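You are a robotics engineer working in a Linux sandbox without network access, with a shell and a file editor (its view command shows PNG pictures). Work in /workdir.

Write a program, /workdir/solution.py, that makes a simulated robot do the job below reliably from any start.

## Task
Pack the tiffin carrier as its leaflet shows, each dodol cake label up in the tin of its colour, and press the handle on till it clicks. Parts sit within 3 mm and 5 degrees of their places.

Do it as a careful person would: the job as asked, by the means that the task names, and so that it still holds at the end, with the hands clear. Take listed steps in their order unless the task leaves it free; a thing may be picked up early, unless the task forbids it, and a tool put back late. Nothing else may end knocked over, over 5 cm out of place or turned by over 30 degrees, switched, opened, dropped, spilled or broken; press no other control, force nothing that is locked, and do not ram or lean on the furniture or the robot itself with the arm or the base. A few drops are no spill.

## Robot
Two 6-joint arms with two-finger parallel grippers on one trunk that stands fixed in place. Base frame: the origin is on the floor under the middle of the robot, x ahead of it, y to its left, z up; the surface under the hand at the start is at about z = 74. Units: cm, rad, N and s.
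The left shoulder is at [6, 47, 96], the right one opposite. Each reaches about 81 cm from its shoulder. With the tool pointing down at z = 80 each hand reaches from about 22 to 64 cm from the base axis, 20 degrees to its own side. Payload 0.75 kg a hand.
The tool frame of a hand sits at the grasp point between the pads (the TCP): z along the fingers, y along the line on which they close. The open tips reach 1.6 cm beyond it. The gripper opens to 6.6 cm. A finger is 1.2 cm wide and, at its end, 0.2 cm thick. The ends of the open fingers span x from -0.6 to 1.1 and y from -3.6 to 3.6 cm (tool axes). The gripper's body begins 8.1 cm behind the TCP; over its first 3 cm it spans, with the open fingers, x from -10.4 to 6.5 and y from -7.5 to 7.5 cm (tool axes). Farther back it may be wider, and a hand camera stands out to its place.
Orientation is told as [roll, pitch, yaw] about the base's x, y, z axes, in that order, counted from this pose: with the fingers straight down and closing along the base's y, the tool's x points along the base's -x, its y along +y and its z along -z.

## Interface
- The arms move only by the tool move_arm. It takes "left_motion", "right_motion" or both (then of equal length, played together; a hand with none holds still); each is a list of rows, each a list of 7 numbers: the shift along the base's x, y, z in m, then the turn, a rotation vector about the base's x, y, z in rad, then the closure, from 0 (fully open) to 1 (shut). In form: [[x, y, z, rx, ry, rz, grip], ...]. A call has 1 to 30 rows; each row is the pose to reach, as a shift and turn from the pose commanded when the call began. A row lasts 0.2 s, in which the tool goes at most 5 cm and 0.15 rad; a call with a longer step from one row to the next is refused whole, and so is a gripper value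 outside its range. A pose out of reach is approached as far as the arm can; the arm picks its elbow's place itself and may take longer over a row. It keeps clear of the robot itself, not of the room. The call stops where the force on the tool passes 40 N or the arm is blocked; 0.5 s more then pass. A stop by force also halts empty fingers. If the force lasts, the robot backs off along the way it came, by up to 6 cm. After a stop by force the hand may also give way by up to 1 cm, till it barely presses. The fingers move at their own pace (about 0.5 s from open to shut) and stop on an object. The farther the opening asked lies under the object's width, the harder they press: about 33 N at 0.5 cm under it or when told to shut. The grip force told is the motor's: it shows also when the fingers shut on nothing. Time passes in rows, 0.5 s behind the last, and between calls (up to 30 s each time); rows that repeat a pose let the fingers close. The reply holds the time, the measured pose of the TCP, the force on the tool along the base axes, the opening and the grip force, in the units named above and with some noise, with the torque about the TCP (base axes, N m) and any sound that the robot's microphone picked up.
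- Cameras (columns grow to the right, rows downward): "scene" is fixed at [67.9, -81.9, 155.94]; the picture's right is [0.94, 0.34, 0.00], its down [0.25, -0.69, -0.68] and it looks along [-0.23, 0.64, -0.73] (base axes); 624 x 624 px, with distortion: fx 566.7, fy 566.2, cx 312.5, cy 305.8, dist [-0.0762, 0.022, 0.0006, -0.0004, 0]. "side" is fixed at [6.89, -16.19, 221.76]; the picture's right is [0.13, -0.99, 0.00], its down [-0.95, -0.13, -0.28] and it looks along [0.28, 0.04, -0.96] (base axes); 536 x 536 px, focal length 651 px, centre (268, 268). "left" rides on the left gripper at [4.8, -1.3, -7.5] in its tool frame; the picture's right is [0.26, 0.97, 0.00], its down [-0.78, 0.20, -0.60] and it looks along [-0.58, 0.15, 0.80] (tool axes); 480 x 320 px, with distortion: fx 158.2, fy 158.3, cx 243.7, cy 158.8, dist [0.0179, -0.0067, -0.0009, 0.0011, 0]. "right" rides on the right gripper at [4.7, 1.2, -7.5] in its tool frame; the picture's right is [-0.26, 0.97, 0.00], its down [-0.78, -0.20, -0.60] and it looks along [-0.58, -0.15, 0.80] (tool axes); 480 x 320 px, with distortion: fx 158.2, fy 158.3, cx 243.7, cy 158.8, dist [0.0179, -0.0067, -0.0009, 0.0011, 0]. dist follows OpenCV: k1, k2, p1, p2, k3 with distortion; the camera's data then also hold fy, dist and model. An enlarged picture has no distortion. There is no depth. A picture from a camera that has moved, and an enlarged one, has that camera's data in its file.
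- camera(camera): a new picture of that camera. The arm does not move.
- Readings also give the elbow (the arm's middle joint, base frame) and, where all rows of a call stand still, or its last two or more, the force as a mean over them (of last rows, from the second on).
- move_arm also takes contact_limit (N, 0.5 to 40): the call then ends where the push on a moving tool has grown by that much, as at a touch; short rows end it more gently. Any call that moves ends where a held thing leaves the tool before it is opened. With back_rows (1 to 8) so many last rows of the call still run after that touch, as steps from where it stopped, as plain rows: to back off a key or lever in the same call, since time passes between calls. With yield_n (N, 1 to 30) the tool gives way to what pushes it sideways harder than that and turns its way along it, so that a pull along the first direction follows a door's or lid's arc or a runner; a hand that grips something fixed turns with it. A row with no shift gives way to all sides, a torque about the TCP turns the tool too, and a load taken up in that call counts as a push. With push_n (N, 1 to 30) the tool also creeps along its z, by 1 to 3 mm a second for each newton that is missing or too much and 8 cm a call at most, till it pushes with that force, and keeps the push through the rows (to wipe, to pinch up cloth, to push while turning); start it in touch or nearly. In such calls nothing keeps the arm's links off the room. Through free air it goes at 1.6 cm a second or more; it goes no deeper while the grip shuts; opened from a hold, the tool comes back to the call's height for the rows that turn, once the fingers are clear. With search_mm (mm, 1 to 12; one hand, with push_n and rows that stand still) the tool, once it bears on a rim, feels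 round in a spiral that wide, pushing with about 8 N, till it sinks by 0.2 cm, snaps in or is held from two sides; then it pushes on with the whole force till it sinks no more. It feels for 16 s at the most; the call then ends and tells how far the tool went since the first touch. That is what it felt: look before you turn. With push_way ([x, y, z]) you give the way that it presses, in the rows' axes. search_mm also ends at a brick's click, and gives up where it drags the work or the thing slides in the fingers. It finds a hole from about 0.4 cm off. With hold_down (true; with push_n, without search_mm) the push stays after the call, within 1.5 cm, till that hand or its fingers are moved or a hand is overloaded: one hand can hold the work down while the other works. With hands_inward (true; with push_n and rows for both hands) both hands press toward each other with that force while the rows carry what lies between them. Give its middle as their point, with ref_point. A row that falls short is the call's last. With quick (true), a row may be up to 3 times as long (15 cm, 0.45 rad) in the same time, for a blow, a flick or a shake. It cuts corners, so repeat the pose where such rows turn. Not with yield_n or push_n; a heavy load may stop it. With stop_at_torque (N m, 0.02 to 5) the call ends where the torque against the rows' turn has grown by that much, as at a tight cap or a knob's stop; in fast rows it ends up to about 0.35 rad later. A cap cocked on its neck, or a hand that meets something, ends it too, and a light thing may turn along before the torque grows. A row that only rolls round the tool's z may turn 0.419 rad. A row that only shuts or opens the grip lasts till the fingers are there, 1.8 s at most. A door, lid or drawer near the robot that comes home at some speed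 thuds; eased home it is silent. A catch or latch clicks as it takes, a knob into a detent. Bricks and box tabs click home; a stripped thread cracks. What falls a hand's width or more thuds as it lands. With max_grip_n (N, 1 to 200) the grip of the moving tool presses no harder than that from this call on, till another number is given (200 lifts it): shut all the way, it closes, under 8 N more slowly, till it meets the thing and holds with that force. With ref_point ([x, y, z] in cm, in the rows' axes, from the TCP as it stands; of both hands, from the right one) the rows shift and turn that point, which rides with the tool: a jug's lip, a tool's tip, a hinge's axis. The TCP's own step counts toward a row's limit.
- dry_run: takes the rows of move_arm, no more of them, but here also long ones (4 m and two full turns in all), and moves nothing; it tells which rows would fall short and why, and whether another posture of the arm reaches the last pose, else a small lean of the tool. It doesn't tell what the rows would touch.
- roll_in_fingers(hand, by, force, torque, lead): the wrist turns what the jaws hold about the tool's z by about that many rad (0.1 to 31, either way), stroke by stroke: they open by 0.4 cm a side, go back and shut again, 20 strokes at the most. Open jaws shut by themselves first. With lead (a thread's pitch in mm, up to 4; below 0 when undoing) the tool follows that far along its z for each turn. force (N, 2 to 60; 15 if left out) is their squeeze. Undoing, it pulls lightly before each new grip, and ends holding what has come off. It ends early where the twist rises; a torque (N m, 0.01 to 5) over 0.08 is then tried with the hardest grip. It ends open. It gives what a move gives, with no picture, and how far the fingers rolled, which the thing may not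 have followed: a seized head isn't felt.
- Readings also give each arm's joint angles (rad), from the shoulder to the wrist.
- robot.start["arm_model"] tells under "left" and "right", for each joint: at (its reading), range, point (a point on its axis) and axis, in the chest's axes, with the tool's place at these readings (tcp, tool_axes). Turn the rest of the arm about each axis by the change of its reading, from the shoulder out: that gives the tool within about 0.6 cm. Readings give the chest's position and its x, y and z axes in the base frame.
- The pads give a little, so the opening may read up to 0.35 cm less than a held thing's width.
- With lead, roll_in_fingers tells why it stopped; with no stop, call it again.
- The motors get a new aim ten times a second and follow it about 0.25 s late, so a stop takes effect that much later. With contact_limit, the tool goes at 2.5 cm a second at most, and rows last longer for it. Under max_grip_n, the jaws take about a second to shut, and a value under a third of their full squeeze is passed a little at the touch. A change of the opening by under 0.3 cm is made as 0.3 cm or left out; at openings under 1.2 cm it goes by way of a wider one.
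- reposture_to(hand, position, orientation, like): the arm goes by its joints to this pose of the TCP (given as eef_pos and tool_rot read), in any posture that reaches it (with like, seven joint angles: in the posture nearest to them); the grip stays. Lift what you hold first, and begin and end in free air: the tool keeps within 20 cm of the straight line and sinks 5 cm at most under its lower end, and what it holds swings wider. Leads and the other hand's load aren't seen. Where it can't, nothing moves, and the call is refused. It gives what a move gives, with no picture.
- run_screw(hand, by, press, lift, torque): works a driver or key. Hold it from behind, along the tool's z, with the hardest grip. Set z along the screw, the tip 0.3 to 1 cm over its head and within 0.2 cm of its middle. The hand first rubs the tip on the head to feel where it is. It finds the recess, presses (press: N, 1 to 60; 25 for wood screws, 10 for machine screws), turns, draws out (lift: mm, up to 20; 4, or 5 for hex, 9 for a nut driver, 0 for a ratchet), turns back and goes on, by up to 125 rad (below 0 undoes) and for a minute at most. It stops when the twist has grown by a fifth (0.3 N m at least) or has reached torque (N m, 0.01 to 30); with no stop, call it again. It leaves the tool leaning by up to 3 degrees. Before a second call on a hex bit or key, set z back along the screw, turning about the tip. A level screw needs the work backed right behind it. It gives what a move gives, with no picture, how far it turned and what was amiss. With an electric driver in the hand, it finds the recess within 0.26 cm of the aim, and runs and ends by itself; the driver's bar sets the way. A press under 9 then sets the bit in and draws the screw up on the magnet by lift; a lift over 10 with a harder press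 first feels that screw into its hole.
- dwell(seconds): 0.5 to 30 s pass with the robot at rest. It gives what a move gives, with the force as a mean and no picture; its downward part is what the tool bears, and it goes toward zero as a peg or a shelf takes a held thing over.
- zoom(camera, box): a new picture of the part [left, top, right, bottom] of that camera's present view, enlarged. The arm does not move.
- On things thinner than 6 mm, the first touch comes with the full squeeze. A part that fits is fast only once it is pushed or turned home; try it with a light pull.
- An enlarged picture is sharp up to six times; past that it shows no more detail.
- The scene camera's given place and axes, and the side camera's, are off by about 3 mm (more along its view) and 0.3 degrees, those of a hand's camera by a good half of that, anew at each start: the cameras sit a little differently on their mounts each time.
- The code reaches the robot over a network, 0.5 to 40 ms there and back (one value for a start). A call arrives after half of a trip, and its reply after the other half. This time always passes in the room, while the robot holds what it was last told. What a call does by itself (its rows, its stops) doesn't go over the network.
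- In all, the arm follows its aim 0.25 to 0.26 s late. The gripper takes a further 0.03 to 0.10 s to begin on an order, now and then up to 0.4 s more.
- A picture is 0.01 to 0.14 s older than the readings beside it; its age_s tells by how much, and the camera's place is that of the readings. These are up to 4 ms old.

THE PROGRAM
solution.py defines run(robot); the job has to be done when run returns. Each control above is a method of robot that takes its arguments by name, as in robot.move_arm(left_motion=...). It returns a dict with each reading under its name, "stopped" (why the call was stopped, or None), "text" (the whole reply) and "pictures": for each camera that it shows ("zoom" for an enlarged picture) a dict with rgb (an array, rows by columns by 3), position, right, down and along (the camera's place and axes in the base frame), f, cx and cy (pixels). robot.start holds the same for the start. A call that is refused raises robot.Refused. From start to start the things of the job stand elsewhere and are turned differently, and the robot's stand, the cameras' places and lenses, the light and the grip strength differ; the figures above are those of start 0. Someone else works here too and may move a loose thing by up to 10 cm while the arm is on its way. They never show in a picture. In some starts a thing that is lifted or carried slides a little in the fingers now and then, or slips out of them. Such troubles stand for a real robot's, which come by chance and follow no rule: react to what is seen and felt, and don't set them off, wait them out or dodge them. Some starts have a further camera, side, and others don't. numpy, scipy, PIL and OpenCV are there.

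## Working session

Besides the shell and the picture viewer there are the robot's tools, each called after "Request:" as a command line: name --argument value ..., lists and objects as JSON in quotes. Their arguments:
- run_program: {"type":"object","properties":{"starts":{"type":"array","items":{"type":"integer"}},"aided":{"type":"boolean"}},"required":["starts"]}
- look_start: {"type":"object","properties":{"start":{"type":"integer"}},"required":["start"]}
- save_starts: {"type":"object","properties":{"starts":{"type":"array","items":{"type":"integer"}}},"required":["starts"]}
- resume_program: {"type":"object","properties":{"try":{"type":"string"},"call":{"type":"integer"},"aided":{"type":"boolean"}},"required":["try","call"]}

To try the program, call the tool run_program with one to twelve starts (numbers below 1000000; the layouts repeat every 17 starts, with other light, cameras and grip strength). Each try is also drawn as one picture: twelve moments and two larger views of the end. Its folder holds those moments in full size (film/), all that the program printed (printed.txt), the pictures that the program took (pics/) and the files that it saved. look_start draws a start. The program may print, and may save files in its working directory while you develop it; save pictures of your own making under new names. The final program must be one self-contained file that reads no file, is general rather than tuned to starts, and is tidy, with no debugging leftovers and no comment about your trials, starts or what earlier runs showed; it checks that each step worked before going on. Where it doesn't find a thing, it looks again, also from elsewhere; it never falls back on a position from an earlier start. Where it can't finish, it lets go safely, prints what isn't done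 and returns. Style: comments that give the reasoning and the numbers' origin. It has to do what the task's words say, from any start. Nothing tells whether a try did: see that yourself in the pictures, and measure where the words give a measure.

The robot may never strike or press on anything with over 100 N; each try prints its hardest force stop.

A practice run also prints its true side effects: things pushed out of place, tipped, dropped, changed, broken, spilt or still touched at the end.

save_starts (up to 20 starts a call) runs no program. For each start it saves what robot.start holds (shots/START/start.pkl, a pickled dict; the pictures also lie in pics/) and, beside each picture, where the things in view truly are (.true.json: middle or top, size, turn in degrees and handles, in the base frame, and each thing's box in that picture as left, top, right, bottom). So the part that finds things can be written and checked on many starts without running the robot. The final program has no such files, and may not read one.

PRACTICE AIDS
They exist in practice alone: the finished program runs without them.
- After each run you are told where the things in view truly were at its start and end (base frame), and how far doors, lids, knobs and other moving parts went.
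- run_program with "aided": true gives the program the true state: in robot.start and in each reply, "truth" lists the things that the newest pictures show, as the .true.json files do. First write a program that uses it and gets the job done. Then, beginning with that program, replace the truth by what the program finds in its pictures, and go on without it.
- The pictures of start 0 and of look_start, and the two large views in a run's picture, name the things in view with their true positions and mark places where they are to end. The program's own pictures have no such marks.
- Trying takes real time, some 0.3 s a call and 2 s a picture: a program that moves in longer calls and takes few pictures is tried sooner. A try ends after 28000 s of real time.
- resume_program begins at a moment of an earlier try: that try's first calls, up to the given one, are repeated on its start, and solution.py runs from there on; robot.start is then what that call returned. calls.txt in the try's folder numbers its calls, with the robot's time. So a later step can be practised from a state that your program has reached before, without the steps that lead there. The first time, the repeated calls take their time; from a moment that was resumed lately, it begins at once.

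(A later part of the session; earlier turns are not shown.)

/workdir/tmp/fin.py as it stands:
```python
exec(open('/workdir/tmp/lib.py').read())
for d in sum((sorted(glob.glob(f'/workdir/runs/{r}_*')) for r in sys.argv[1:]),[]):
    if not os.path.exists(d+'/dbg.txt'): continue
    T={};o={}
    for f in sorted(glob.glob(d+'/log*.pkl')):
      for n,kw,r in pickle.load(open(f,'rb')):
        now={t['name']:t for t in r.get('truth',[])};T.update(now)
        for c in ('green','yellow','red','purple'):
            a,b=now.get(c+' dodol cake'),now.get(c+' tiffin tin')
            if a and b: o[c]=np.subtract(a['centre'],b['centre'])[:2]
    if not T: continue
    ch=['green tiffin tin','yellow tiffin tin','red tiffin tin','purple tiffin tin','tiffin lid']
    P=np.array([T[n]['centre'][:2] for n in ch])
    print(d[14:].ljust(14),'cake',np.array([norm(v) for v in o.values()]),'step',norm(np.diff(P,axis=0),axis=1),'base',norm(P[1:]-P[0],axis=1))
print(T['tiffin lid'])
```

```bash
cd /workdir; python tmp/fin.py 028; wc -l src/*; diff -r src tmp/src_028 && echo same
```

```text
028_start20014 cake [0.1 0.1 0.1 0.1] step [0.1 0.1 0.1 0. ] base [0.1  0.14 0.1  0.1 ]
028_start31010 cake [0.1 0.1 0.2 0.1] step [0.  0.1 0.  0.1] base [0.  0.1 0.1 0. ]
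028_start42006 cake [0.1 0.1 0.1 0. ] step [0.   0.1  0.1  0.14] base [0.   0.1  0.14 0.2 ]
028_start53002 cake [0.  0.1 0.  0.1] step [0.1 0.1 0.  0.1] base [0.1  0.14 0.14 0.22]
028_start64015 cake [0.1  0.14 0.1  0.2 ] step [0.   0.14 0.1  0.1 ] base [0.   0.14 0.22 0.14]
028_start75011 cake [0.  0.1 0.1 0.1] step [0.1  0.   0.   0.14] base [0.1  0.1  0.1  0.22]
028_start86007 cake [0.14 0.   0.1  0.  ] step [0. 0. 0. 0.] base [0. 0. 0. 0.]
028_start97003 cake [0.2 0.1 0.1 0. ] step [0.  0.  0.1 0.1] base [0.   0.   0.1  0.14]
{'name': 'tiffin lid', 'centre': [49.9, -33.7, 92.0], 'size': [10.1, 10.1, 2.8], 'yaw': -168.0, 'tilt': 0, 'foot_top_z': [90.6, 93.4]}
   144 src/10_maths.py
   235 src/20_arm.py
   165 src/30_shapes.py
   149 src/35_parts.py
   282 src/40_vision.py
   196 src/50_survey.py
   224 src/60_cell.py
   379 src/70_plan.py
   194 src/80_work.py
   498 src/85_pack.py
  2466 total
same
```

```bash
cd /workdir; cat src/20_arm.py; awk '$1>=15 && $1<=34' runs/028_start20014/dbg.txt | cut -c1-400
```

```text
# ----------------------------------------------------------------------------
# The arms
# ----------------------------------------------------------------------------

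FULL_OPENING = 6.6
# Link lengths, from the joint points of robot.start["arm_model"].
UPPER_ARM, FOREARM, WRIST_TO_TCP = np.array([5.96, 0, 30.0]), 30.0, 20.0
FOREARM_RADIUS = 3.2
LINK_TO_TOOL = np.array([[0, 0, 1.0], [0, 1, 0], [-1, 0, 0]])
JOINTS = [0, 1, 3, 4, 5, 6]  # the third of the seven readings is a fixed joint
# Friction makes each joint trail its command. This is that lag, measured by stepping the
# joints to and fro, less its scatter: a correction should fall short rather than overshoot.
JOINT_LAG = np.array([1.5, 11.5, 5.5, 2, 2, 0.5]) / 1000
JOINT_MARGIN = np.array([0.15, 0.07, 0.15, 0.3, 0.25, 0.35])  # to the joints' ends, for corrections
WAY_MARGIN = np.array([0.04, 0.03, 0.04, 0.04, 0.15, 0.04])  # in passing; the arm's sag bends the wrist the most
STRETCH = 58.5  # the arm is straight at 60.6 from shoulder to wrist; the rest is for corrections


class Arm:
    """One arm: its kinematics, and moves that make up for the joints' friction.

    The tool lies some degrees and millimetres from where the motors read it.
    That error is learnt from pictures, and all poses given here are true ones.
    Rows are always reckoned from the latest reading, so a stopped call leaves
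    nothing out of step.
    """

    def __init__(self, robot, hand):
        self.robot, self.hand, self.other = robot, hand, None
        self.note(robot.start)
        model = robot.start["arm_model"][hand]
        self.shoulder = np.array(model["point"][1]) + robot.start["chest position"]
        self.limits = np.array(model["range"])[JOINTS]
        self.side = 1 if hand == "left" else -1
        self.mirror = np.array([-self.side, 1, 1, -self.side, 1, -self.side])
        self.mount = inverse(self.read) @ camera_pose(robot.start["pictures"][hand])
        self.trailing = np.zeros(6)  # -1..1: on which side of its play each joint lies
        self.error, self.errors = np.zeros(6), []
        self.closure, self.clicks = 0.0, 0
        self.load, self.hold = None, np.eye(4)  # the part in the fingers, its pose in tool axes

    def note(self, reply):
        R = Rotation.from_euler("xyz", reply[self.hand + "_tool_rot"]).as_matrix()
        self.read = pose(R @ DOWN, reply[self.hand + "_eef_pos"])
        self.angles = np.array(reply[self.hand + "_joint angles"])[JOINTS]
        self.opening = reply[self.hand + "_opening"]

    def command(self, rows, **options):
        try:
            reply = self.robot.move_arm(**{self.hand + "_motion": rows}, **options)
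        except self.robot.Refused as refusal:
            raise Trouble(f"a move of the {self.hand} arm was refused: {refusal}") from refusal
        for arm in (self, self.other):
            arm.note(reply)
        self.carry()
        if any(sound in str(reply.get("heard")) for sound in ("click", "snap")):
            self.clicks += 1
            if "push_n" not in options and (not self.load or self.load.kind == "handle"):
                self.load = None  # to move it now would be to move the whole carrier
                raise Trouble("the handle has clicked home before it was pressed")
        if self.load and "left the tool" in str(reply["stopped"]):
            self.load.T[2, 3], self.load.lost = TABLE + self.load.sizes.rest, True
            self.load = None
        if reply["stopped"]:
            raise Trouble(f"the {self.hand} arm {reply['stopped']}")

    def carry(self):
        if self.load:
            self.load.T = self.tool @ self.hold

    @property
    def tool(self):
        return nudged(self.read, self.error)

    @property
    def shape(self):
        return gripper_shape(round(self.opening, 1), self.side)

    @property
    def points(self):
        """Points on the hand and the arm's links, for the other arm to keep clear of."""
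        elbow, wrist, _ = self.links(self.angles)
        bones = np.vstack([np.linspace(self.shoulder, elbow, 8), np.linspace(elbow, wrist, 12)])
        return np.vstack([moved(self.tool, self.shape.hedge)]
                         + [bones + FOREARM_RADIUS * k * way for way in (X, Y, Z) for k in (-1, 1)])

    @property
    def body(self):
        """The arm as it may hide things from a fixed camera."""
        shape, block = Shape(), corners(*[(-FOREARM_RADIUS, FOREARM_RADIUS)] * 3)
        joints = self.shoulder, *self.links(self.angles)[:2]
        shape.solids = [Solid(np.vstack([block + a, block + b])) for a, b in zip(joints, joints[1:])]
        shape.solids += [Solid(moved(self.tool, solid.vertices)) for solid in self.shape.solids]
        return Body(shape, np.eye(4))

    def learn(self, true):
        self.error = difference(self.read, true)
        self.errors.append((true, self.error))

    def recall(self, goal):
        """Take on the error last seen in the posture most like goal's; less, the less alike."""
        def apart(entry):
            return norm(entry[0][:3, 3] - goal[:3, 3]) + 30 * norm(entry[0][:3, 2] - goal[:3, 2])
        if self.errors:
            nearest = min(reversed(self.errors), key=lambda entry: apart(entry) // 5)
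            self.error = nearest[1] * math.exp(-(apart(nearest) / 50) ** 2)
            self.carry()

    def links(self, q):
        """Elbow, wrist and tool pose at joint angles q."""
        q = q * self.mirror
        waist = turn(Z * q[0])
        fore = waist @ turn(Y * (q[1] + q[2] - math.pi / 2))
        hand = fore @ turn(X * q[3]) @ turn(Y * q[4]) @ turn(X * q[5])
        elbow = self.shoulder + waist @ turn(Y * q[1]) @ UPPER_ARM
        wrist = elbow + FOREARM * fore[:, 0]
        return elbow, wrist, pose(hand @ LINK_TO_TOOL, wrist + WRIST_TO_TCP * hand[:, 0])

    def stretch(self, T):
        """Distance from shoulder to wrist, for one pose or an array of them."""
        return norm(T[..., :3, 3] - WRIST_TO_TCP * T[..., :3, 2] - self.shoulder, axis=-1)

    def distance(self, points):
        """How far points lie from the shoulder, seen from above."""
        return norm((points - self.shoulder)[..., :2], axis=-1)

    def effort(self, T):
        """How awkward an array of poses is, from the stretch and the roll; infinite out of reach."""
        out = unit((T[..., :3, 3] - self.shoulder) * [1, 1, 0])
        natural = unit(np.cross(np.cross(Z, out), T[..., :3, 2]))  # the tool's x in the middle of its roll
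        roll = np.arccos(np.clip((natural * T[..., :3, 0]).sum(-1), -1, 1))
        stretch = self.stretch(T)
        return np.where(stretch < STRETCH, 0.04 * (stretch - 54).clip(0) + 0.02 * roll ** 2, np.inf)

    def solve(self, T, near=None):
        """Joint angles for a tool pose, elbow up; with near, the wrist posture next to it."""
        w = T[:3, 3] - WRIST_TO_TCP * T[:3, 2] - self.shoulder
        upper = norm(UPPER_ARM)
        d = np.clip(norm(w), 5, upper + FOREARM - 1e-3)
        waist, rise = math.atan2(w[1], w[0]), math.atan2(w[2], math.hypot(w[0], w[1]))
        shoulder = (math.atan2(UPPER_ARM[2], UPPER_ARM[0]) - rise
                    - math.acos((upper ** 2 + d * d - FOREARM ** 2) / (2 * upper * d)))
        dip = math.acos((FOREARM ** 2 + d * d - upper ** 2) / (2 * FOREARM * d)) - rise
        W = (turn(Z * waist) @ turn(Y * dip)).T @ T[:3, :3] @ LINK_TO_TOOL.T
        q = self.mirror * [waist, shoulder, dip - shoulder + math.pi / 2,
                           math.atan2(W[1, 0], -W[2, 0]), math.acos(np.clip(W[0, 0], -1, 1)),
                           math.atan2(W[0, 1], W[0, 2])]
        if near is not None:
            flipped = q * [1, 1, 1, 1, -1, 1] + [0, 0, 0, math.pi, 0, math.pi]
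            q = min((near + wrap(k - near) for k in (q, flipped)), key=lambda k: norm(k - near))
        return q

    def reaches(self, T, stretch=STRETCH, margin=JOINT_MARGIN, bend=0.25):
        """Whether T can be held with room for corrections, the wrist bent well off straight."""
        if not 22 < self.stretch(T) < stretch:
            return False
        q = self.solve(T)
        return bool(np.all(q > self.limits[:, 0] + margin) and np.all(q < self.limits[:, 1] - margin)
                    and q[4] > bend and abs(q[3]) < 2.0)

    def posture(self, T, near):
        """Joint angles for T or, at the edge of the reach, for a pose just inside it.

        A row out of reach ends its call, and at a nearly straight elbow the joints' friction reads as 40 N.
        """
        inward = unit(self.shoulder - backed(T, WRIST_TO_TCP)[:3, 3])
        T = shifted(T, inward * max(self.stretch(T) - STRETCH - 0.7, 0))
        return self.solve(T, near).clip(self.limits[:, 0] + WAY_MARGIN, self.limits[:, 1] - WAY_MARGIN)

    def follow(self, path, rest=2, **options):
        """Go through the poses of path, one to a row, and stay for rest more rows."""
        path = [nudged(T, -self.error) for T in list(path) + [path[-1]] * rest]
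        while path:
            q = self.solve(self.read, self.angles)
            origin, rows = self.links(q + JOINT_LAG * self.trailing)[2], [np.zeros(6)]
            # A call takes 30 rows of up to 5 cm and 0.15 rad; its rotation vectors must not wrap at half a turn.
            while path and len(rows) < 28 and norm(rows[-1][3:]) < 2.2:
                aim = path.pop(0)
                ahead = self.posture(aim, q)
                # A joint counts as having turned round once it is to go back by 2 mrad.
                self.trailing = np.clip(self.trailing + (ahead - q) / 0.001, -1, 1)
                q = ahead
                row = difference(origin, self.links(q + JOINT_LAG * self.trailing)[2])
                count = math.ceil(max(norm((row - rows[-1])[:3]) / 4.9, norm((row - rows[-1])[3:]) / 0.145, 1))
                rows += list(np.linspace(rows[-1], row, count + 1)[1:])
            self.command([[*map(float, row[:3] / 100), *map(float, row[3:]), self.closure] for row in rows[1:31]],
                         **options)
            # The tool comes to rest up to 2 cm off its command; a push moves it by design.
            short = difference(self.read, aim)
            if not options and max(norm(short[:3]) / 4, norm(short[3:]) / 0.35) > 1:
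                raise Trouble(f"the {self.hand} arm fell {norm(short[:3]):.0f} cm short")

    def line(self, goal, step=3.0, start=None):
        """Poses along the straight line to goal, step cm or 0.12 rad apart."""
        start = self.tool if start is None else start
        d = difference(start, goal)
        count = max(1, math.ceil(max(norm(d[:3]) / step, norm(d[3:]) / 0.12)))
        return [nudged(start, d * k / count) for k in range(1, count + 1)]

    def sweep(self, goal, step=3.0, start=None):
        """Poses on an arc round the shoulder to goal; the tool turns as the joints would."""
        start = self.tool if start is None else start
        a, b = self.solve(start), self.solve(goal)
        ends = [T[:3, 3] - self.shoulder for T in (start, goal)]
        ends = [np.array([math.hypot(*p[:2]), bearing(p), p[2]]) for p in ends]
        radial, around, rise = ends[1] - ends[0]
        length = norm([radial, around * max(ends[0][0], ends[1][0]), rise])
        count = max(1, math.ceil(max(length / step, np.abs(b - a).max() / 0.11,
                                     norm(difference(start, goal)[3:]) / 0.11)))
        path = []
        for share in np.arange(1, count + 1) / count:
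            radius, angle, z = ends[0] + share * (ends[1] - ends[0])
            path.append(pose(self.links(a + share * (b - a))[2][:3, :3],
                             self.shoulder + radius * heading(angle) + z * Z))
        return path

    def go(self, goal, step=3.0, **options):
        self.follow(self.line(goal, step), **options)

    def settle(self, goal, within, tries=4):
        """Go to goal and correct till the readings are within so many cm of it.

        Each try ends about 1 mm off, by chance, however small or slow its step.
        """
        for _ in range(tries):
            d = difference(self.tool, goal)
            if max(norm(d[:2]), abs(d[2]) / 2, 5 * norm(d[3:])) < within:
                break
            self.go(goal, 1.5)

    def grip(self, opening, force=200):
        self.closure = float(np.clip(1 - opening / FULL_OPENING, 0, 1))
        self.command([[0, 0, 0, 0, 0, 0, self.closure]] * 3, max_grip_n=force)

 16   sight yellow cake 0.65 d=(-0.09 -0.16 -0.64|1.4 0.8 0.0)
 16      err=(0.02 0.21 0.44|-0.8 -1.8 0.2) vs[0.1 0.2 -0.0 t0/0 y0]
 18   sight yellow cake 0.66 d=(0.16 0.16 -0.01|0.3 0.3 -0.0)
 18      err=(-0.06 0.15 0.43|-1.0 -2.0 0.3) vs[0.2 0.2 -0.0 t0/0 y0]
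 22   at grasp d=(0.09 0.00 0.07|-0.1 -0.1 0.3)
 23   opening 5.44 force 4.0
 25   hold yellow cake 0.42 d=(-0.02 -0.25 0.14|-0.6 0.4 0.0) vs[0.2 0.3 -0.1 t1/0 y0]
 25   travel right n=21 least=2.2 ends=2.2 top=91 to [ 31.9 -31.7  79.6]
 27   hold yellow cake 0.38 d=(0.01 -0.05 -0.00|0.2 -0.0 -0.0) vs[0.3 0.5 0.6 t2/1 y0]
 29   ## stopped in row 5 (right hand): the force on the tool passed its limit at 48 N (the readings are from after the stop); the commanded pose is now the measured one
 29 TROUBLE the right arm stopped in row 5 (right hand): the force on the tool passed its limit at 48 N (the readings are from after the stop); the commanded pose is now the measured one
 29   travel right n=22 least=2.1 ends=1.4 top=91 to [57.3 -5.6 79.6]
 31   hold yellow cake 0.41 d=(0.03 0.00 0.19|0.8 -0.6 -0.0) vs[0.2 -0.0 -0.1 t3/1 y0]
 34   put d=(-0.20 -0.19 0.18|0.1 -0.1 0.3)
```

```bash
cd /workdir; cat src/80_work.py
```

```text
# ----------------------------------------------------------------------------
# Moving parts about the table
# ----------------------------------------------------------------------------

LIFT = 3.5  # a part is lifted and lowered straight over this height


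def slide(grasp, hold):
    """How far a part that lies at hold in the tool's axes has slid on the pads since grasp."""
    return norm(moved(inverse(hold), PAD * Z) - moved(grasp.held, PAD * Z))


class Mover(Cell):
    def __init__(self, robot):
        super().__init__(robot)
        self.taken = None  # the grasp of the latest pick, and where the part lay

    def obstacles(self, arm):
        return np.vstack([arm.other.points] + [part.points for part in self.parts.values() if part is not arm.load])

    def room(self, arm, T, points):
        """The least room round the hand, its load and the forearm at T."""
        outline, gap = moved(T, arm.shape.hull.vertices), arm_gap(arm, arm.shape, T, points)
        if arm.load:
            hull = arm.load.shape.hull
            outline = np.vstack([outline, moved(T @ arm.hold, hull.vertices)])
            gap = min(gap, hull.distance(moved(inverse(T @ arm.hold), points)).min())
        if self.area is not None:  # what lies beyond is unknown rather than in the way
            gap = min(gap, max(3 - self.beyond(outline).max(), 1.5))
        return min(gap, outline[:, 2].min() - TABLE - BOARD[2] + 1, platform_gap(outline))

    def travel(self, arm, goal):
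        """Go to goal by the shortest of some routes that keeps 3.5 cm off everything, or comes nearest to that.

        A route rises and draws in toward the shoulder, swings round it, and goes out and down again.
        """
        def via(T, height, radius, aside):
            T = shifted(T, Z * max(height - T[2, 3], 0) + aside)
            inward = unit((arm.shoulder - T[:3, 3]) * [1, 1, 0])
            T = shifted(T, inward * max(arm.distance(T[:3, 3]) - radius, 0))
            return shifted(T, inward * 1.2 * max(arm.stretch(T) - STRETCH, 0))

        def route(height, radius, aside=np.zeros(6)):
            a, b = via(start, height, radius, aside[:3]), via(goal, height, radius, aside[3:])
            path = arm.line(a) + arm.sweep(b, start=a) + arm.line(goal, start=b)
            rooms = np.array([self.room(arm, T, points) for T in path])
            unreached = sum(not arm.reaches(T, STRETCH + 1.5, WAY_MARGIN) for T in path)
            blocked = rooms.min() < min(ends, 1.0) - 0.5
            return blocked, ((3.5 - rooms).clip(0) ** 2).sum() + 3 * unreached + 0.05 * len(path), rooms.min(), path

        start, points = arm.tool, self.obstacles(arm)
        ends = min(self.room(arm, T, points) for T in (start, goal))
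        unsure = self.missing or any(part.lost for part in self.parts.values())  # then over the straps' height
        ways = list(itertools.product((98, 104) if unsure else (0, 85, 91, 98, 104), (99, 48, 38)))
        best = min((route(*way) for way in ways), key=lambda found: found[:2])
        if best[2] < min(ends, 2.5) - 0.3:  # tight, so detours to all sides are tried as well
            detours = (route(*way, 5 * draw) for way, draw in zip(itertools.cycle(ways), DRAWS[1:76]))
            best = min(best, *detours, key=lambda found: found[:2])
        #D dbg(f"  travel {arm.hand} n={len(best[3])} least={best[2]:.1f} ends={ends:.1f} top={max(T[2,3] for T in best[3]):.0f} to {goal[:3,3].round(1)}")
        if best[0]:
            raise Trouble(f"the {arm.hand} arm has no clear way")
        arm.follow(best[3])
        arm.recall(goal)

    def park(self, *arms):
        """The hands go back beside the trunk, where they hide least from the fixed cameras."""
        for arm in arms or self.arms:
            goal = pose(turn(Z * -0.9 * arm.side) @ DOWN, [11, 20 * arm.side, 104])
            if norm((arm.read - goal)[:3, 3]) > 3:
                self.travel(arm, goal)
            if arm.closure and not arm.load:
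                arm.grip(FULL_OPENING)

    def look_round(self):
        """Seek the missing parts from elsewhere: with the fixed cameras past an arm in a new place,
        and with that hand's camera from over the carrier's height."""
        for (y, yaw), arm in itertools.product(((46, 0), (22, -0.3)), self.arms):
            if self.missing:
                self.travel(arm, pose(turn(Z * yaw * arm.side) @ DOWN, [35, y * arm.side, 102]))
                if len(self.boards) < 2:
                    self.find_boards()
                self.search([look for camera in self.cameras for look in self.tiles(camera)])
                if self.missing and self.parts:
                    self.search_by_hand(arm)
                self.park()
        if self.missing:  # then it may be a close look that was wrong
            self.misses.clear()
        self.mark_area()
        #D dbg_parts(self, "look round")

    def search_by_hand(self, arm):
        """The nearest known part tells where the camera truly is; without that, its word is too rough."""
        known = min(self.parts.values(), key=lambda part: norm(part.middle - arm.tool[:3, 3]))
        view = self.hand_view(arm, known.points, 4)
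        score, T = find(self.screened(view, known.points), known, 4.5)
        if score > known.sizes.least:
            arm.learn(known.T @ inverse(T) @ view.T)
            middles = corners((36, 60), arm.tool[1, 3] + np.array([-24, 0, 24]), [TABLE])
            self.search([(self.hand_view(arm, middle[None], 18, SURE), middle, 14) for middle in middles])

    def sight(self, arm, part, reach, spin):
        """Look at a lying part from over it; that tells where the tool truly is."""
        view = self.screened(self.hand_view(arm, part.points, reach), part.points)
        score, T = find(view, part, reach + 0.5, 0.08, spin)
        #D dbg(f"  sight {part.name} {score:.2f} d={fmt(difference(part.T,T))}")
        least = min(part.sizes.least, SEEN + 0.05)
        if part.kind == "cake" and part.name in name_costs(view, Part(part.name, T)):
            least -= 0.1  # seen at a slant, its label may fade in the glare; its colours still speak for it
        if score < least or norm((T - part.T)[:3, 3]) > reach + 1:
            self.misses.append((part.kind, part.middle))
            part.lost = True
            raise Trouble(f"the {arm.hand} hand's camera does not show the {part.name} where it was")
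        turned = spin_between(part.T, T) * part.keyed
        if abs(turned) > 6 * DEG:  # more than the tool is ever off
            part.T = spun(part.T, turned)
        view.T = part.T @ inverse(T) @ view.T
        part.prior, part.doubt, part.sighted = part.T, part.doubts(0.6, 2 * DEG), True
        part.doubt[2:5] = (0.05, 0.3 * DEG, 0.3 * DEG) if part.level else (0.3, 3 * DEG, 3 * DEG)
        adjust([view], [part], 0.15, 4)
        arm.learn(view.T)
        #D dbg(f"     err={fmt(arm.error)} {vs(part)}")
        if abs(turned) > 15 * DEG:
            raise Trouble(f"the {part.name} is turned otherwise than the survey showed")

    def shut_on(self, arm, part, grasp):
        """The last 2.2 cm along the fingers, which are then shut."""
        arm.settle(backed(part.T @ grasp.approach, 2.2), 0.15, 3)
        arm.go(part.T @ grasp.approach, 1.0)
        #D dbg(f"  at grasp d={fmt(difference(part.T@grasp.approach,arm.tool))}")
        arm.grip(0, part.sizes.force)
        #D dbg(f"  opening {arm.opening} force {self.robot.log[-1][2][arm.hand+'_finger_force']}")
        if not grasp.width[0] < arm.opening < grasp.width[1]:
            raise Trouble(f"the fingers shut to {arm.opening} cm, so not on the {part.name}")

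    def grasp(self, arm, part, grasp):
        """Come in along the fingers, looking twice, and shut them on the part."""
        self.travel(arm, backed(part.T @ grasp.approach, grasp.hover))
        arm.grip(FULL_OPENING)
        for distance, reach, spin in ((grasp.hover, 3.0, math.pi / 2), (4.0, 1.0, 0)):
            arm.settle(backed(part.T @ grasp.approach, distance), 0.3, 2)
            self.sight(arm, part, reach, spin)
        arm.grip(part.sizes.opening)
        self.shut_on(arm, part, grasp)

    def pick(self, arm, part, grasp):
        self.grasp(arm, part, grasp)
        self.taken = grasp, part.T
        arm.load, arm.hold, part.level = part, inverse(grasp.held), False
        arm.go(shifted(arm.tool, LIFT * Z), 1.0)
        if not self.check_hold(arm) and part.kind != "cake":  # a cake is proved by the opening, too
            raise Trouble(f"the {part.name} does not show in the fingers")

    def check_hold(self, arm):
        """See by the hand's own camera how the part lies in the fingers; False if it doesn't show there.

        It may have swung about the pads, but a fit that has it slid far on them has taken one edge for another.
        """
        part, view = arm.load, self.hand_view(arm, arm.load.points, 1.5)
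        fits = [find(view, part, reach, 0.1) for reach in (0.5, 1.5)]
        if max(score for score, _ in fits) < SEEN + 0.15 and not part.round:
            fits.append(seek(view, part, part.doubts(0.4, 0.25), 2.5, 200))
        score, T = max(fits, key=lambda fit: fit[0] - 0.08 * slide(self.taken[0], inverse(view.T) @ fit[1]) ** 2)
        #D dbg(f"  hold {part.name} {score:.2f} d={fmt(difference(part.T,T))} {vs(part)}")
        if score > SEEN:
            part.T, arm.hold = T, inverse(view.T) @ T
        return score > SEEN

    def tool_for(self, arm, grasp, goal):
        """The tool's pose that brings its load to goal.

        A cake that hangs a little askew is left so, and so is any part if levelling it takes the
        arm out of reach. Its lowest edge then comes to goal's foot, and it settles when it is let go.
        """
        tool, part = goal @ inverse(arm.hold), arm.load
        if part.kind != "cake" and arm.reaches(tool, STRETCH + 0.5, 0.05):
            return tool
        R = (goal @ grasp.held)[:3, :3]
        off = moved(goal, part.footprint) - moved(arm.hold, part.footprint) @ R.T
        return pose(R, [*off.mean(0)[:2], off[:, 2].max()])

    def put(self, arm, grasp, goal):
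        part = arm.load
        self.travel(arm, shifted(self.tool_for(arm, grasp, goal), LIFT * Z))
        self.check_hold(arm)
        tool = self.tool_for(arm, grasp, goal)
        arm.settle(shifted(tool, 1.5 * Z), 0.2, 3)
        # The tool's height is known to a few millimetres, and the arm gives 1 mm for each newton.
        arm.go(shifted(tool, Z * (0.1 if part.kind == "cake" else -0.25)), 0.5)
        #D dbg(f"  put d={fmt(difference(tool,arm.tool))}")
        arm.load, part.T = None, goal
        arm.grip(part.sizes.opening)
        arm.go(backed(arm.tool, 6), 1.5)
```

```bash
cd /workdir; ls runs/028_start20014 | head -20; sed -n 24,34p runs/028_start20014/calls.txt | cut -c1-900; awk '$1>=0 && $1<=15' runs/028_start20014/dbg.txt | cut -c1-300
```

```text
calls.txt
dbg.txt
film
film.png
log00.pkl
log01.pkl
log02.pkl
log03.pkl
pics
printed.txt
solution.py
24 60.8 s move_arm
25 60.9 s zoom
26 66.5 s move_arm
27 66.6 s zoom
28 68.4 s move_arm
29 69.8 s move_arm
30 75.3 s move_arm
31 75.4 s zoom
32 76.8 s move_arm
33 78.0 s move_arm
34 79.5 s move_arm
  0   travel left n=15 least=5.8 ends=5.8 top=104 to [ 11.  20. 104.]
  1   travel right n=12 least=5.8 ends=5.8 top=104 to [ 11. -20. 104.]
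  4 boards [[0.24, 0.13], [0.52, 0.57]]
 10 survey: boards=1 missing=[] 
 11 MOVE yellow cake right final=False lean=38 level=True [57.4 -5.3 76.6] -> [ 32.  -31.5  76.6] vs[0.1 0.4 -0.0 t0/0 y0]
 11   travel right n=33 least=2.0 ends=2.1 top=105 to [ 54.4 -10.5  83.3]
```

```bash
cd /workdir; awk '$1>=415 && $1<=460' runs/028_start97003/dbg.txt | cut -c1-300; echo; awk '$1>=570 && $1<=600' runs/028_start97003/dbg.txt | cut -c1-300
```

```text
418    watch [50 44 60 51] 4 dt=0.04 rel[-0.11 0.06 0.15 t0/0 y0]
418   gate 4 h=0.1 0.24 0.08 t0.4 c0.2
424    watch [50 43 58 53] 0 dt=0.04 rel[0.02 -0.03 0.15 t0/0 y0]
424   gate 4 h=0.1 0.06 0.09 t0.3 c0.2
424   down [0.06 0.19 0.01] true[-0.1 0.1 0.0 t0]
429    watch [53 50 59 75] 0 dt=0.05 rel[0.14 0.03 0.02 t0/0 y0]
429   released [0.1  0.02 0.02] true[-0.1 -0.1 0.0 t0]
429 DONE red cake [0.1  0.02 0.98] true[-0.1 -0.1 0.0 t0]
429   travel left n=26 least=5.8 ends=5.8 top=104 to [ 11.  20. 104.]
430 TROUBLE the left arm fell 2 cm short
431   travel right n=19 least=5.0 ends=5.3 top=104 to [ 11. -20. 104.]
436 survey: boards=2 missing=[] 
437 MOVE purple tin left final=False lean=14 level=True [53.7 16.3 79.3] -> [30.5 -9.  78.5] vs[-0.2 0.1 0.1 t0/0 y-0]
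437   travel left n=33 least=5.7 ends=5.7 top=106 to [52.6 21.6 87.5]
442   sight purple tin 0.74 d=(-0.15 0.26 -0.12|-0.1 0.4 -0.1)
442      err=(0.10 -0.20 0.09|0.1 -0.7 0.5) vs[-0.3 0.2 0.1 t0/0 y-0]
444   sight purple tin 0.70 d=(0.08 0.01 0.00|0.0 0.1 0.1)
444      err=(0.06 -0.21 0.08|0.1 -0.8 0.4) vs[-0.2 0.2 0.1 t0/0 y-0]
449   at grasp d=(-0.04 -0.04 0.33|-0.2 -0.2 0.1)
450   opening 0.29 force 28.5
452   hold purple tin 0.69 d=(-0.35 0.13 -0.21|-0.9 0.2 1.9) vs[0.2 0.1 0.3 t1/1 y5]
452   travel left n=15 least=3.7 ends=3.7 top=85 to [33.2 -5.  81.7]
453   ## stopped in row 6 (left hand): the held thing left the tool; the commanded pose is now the measured one
453 TROUBLE the left arm stopped in row 6 (left hand): the held thing left the tool; the commanded pose is now the measured one
455   travel left n=18 least=5.8 ends=5.8 top=104 to [ 11.  20. 104.]

571    watch [51 43 57 52] 2 dt=0.08 rel[0.08 -0.00 0.09 t4/0 y0]
571   gate 2 h=1.2 0.03 -0.05 t1.8 c0.2
577    watch [51 45 56 51] 2 dt=0.02 rel[-0.02 0.00 0.13 t2/0 y0]
577   gate 3 h=0.1 0.03 0.16 t0.4 c0.3
577   down [0.03 0.26 0.01] true[0.0 0.0 0.1 t2]
582    watch [55 46 62 65] 2 dt=0.10 rel[0.13 0.01 0.04 t0/0 y0]
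582   released [0.09 0.05 0.01] true[-0.1 0.0 0.0 t0]
582 DONE purple cake [0.09 0.05 0.66] true[-0.1 0.0 0.0 t0]
582   travel left n=26 least=5.8 ends=5.8 top=104 to [ 11.  20. 104.]
583 TROUBLE the left arm fell 2 cm short
584   travel right n=19 least=5.1 ends=5.8 top=104 to [ 11. -20. 104.]
589 survey: boards=2 missing=[] 
590 MOVE lid right final=True lean=0 level=True [ 31.7 -29.5  75.4] -> [ 49.4 -34.   91.3] vs[-0.5 -0.1 0.0 t0/0 y0]
590   travel right n=13 least=4.8 ends=4.8 top=105 to [ 31.7 -29.5  87. ]
593   sight lid 0.84 d=(-0.08 0.37 0.15|1.2 -0.1 0.0)
593      err=(-0.34 0.41 0.08|0.3 -2.0 -0.7) vs[-0.6 0.0 0.0 t0/0 y0]
595   sight lid 0.82 d=(0.05 -0.07 0.03|-0.1 0.1 0.0)
595      err=(-0.37 0.44 0.05|0.3 -2.1 -0.7) vs[-0.5 -0.0 0.0 t0/0 y0]
598   at grasp d=(0.03 -0.08 -0.01|0.0 -0.0 -0.1)
599   opening 2.07 force 28.5
```

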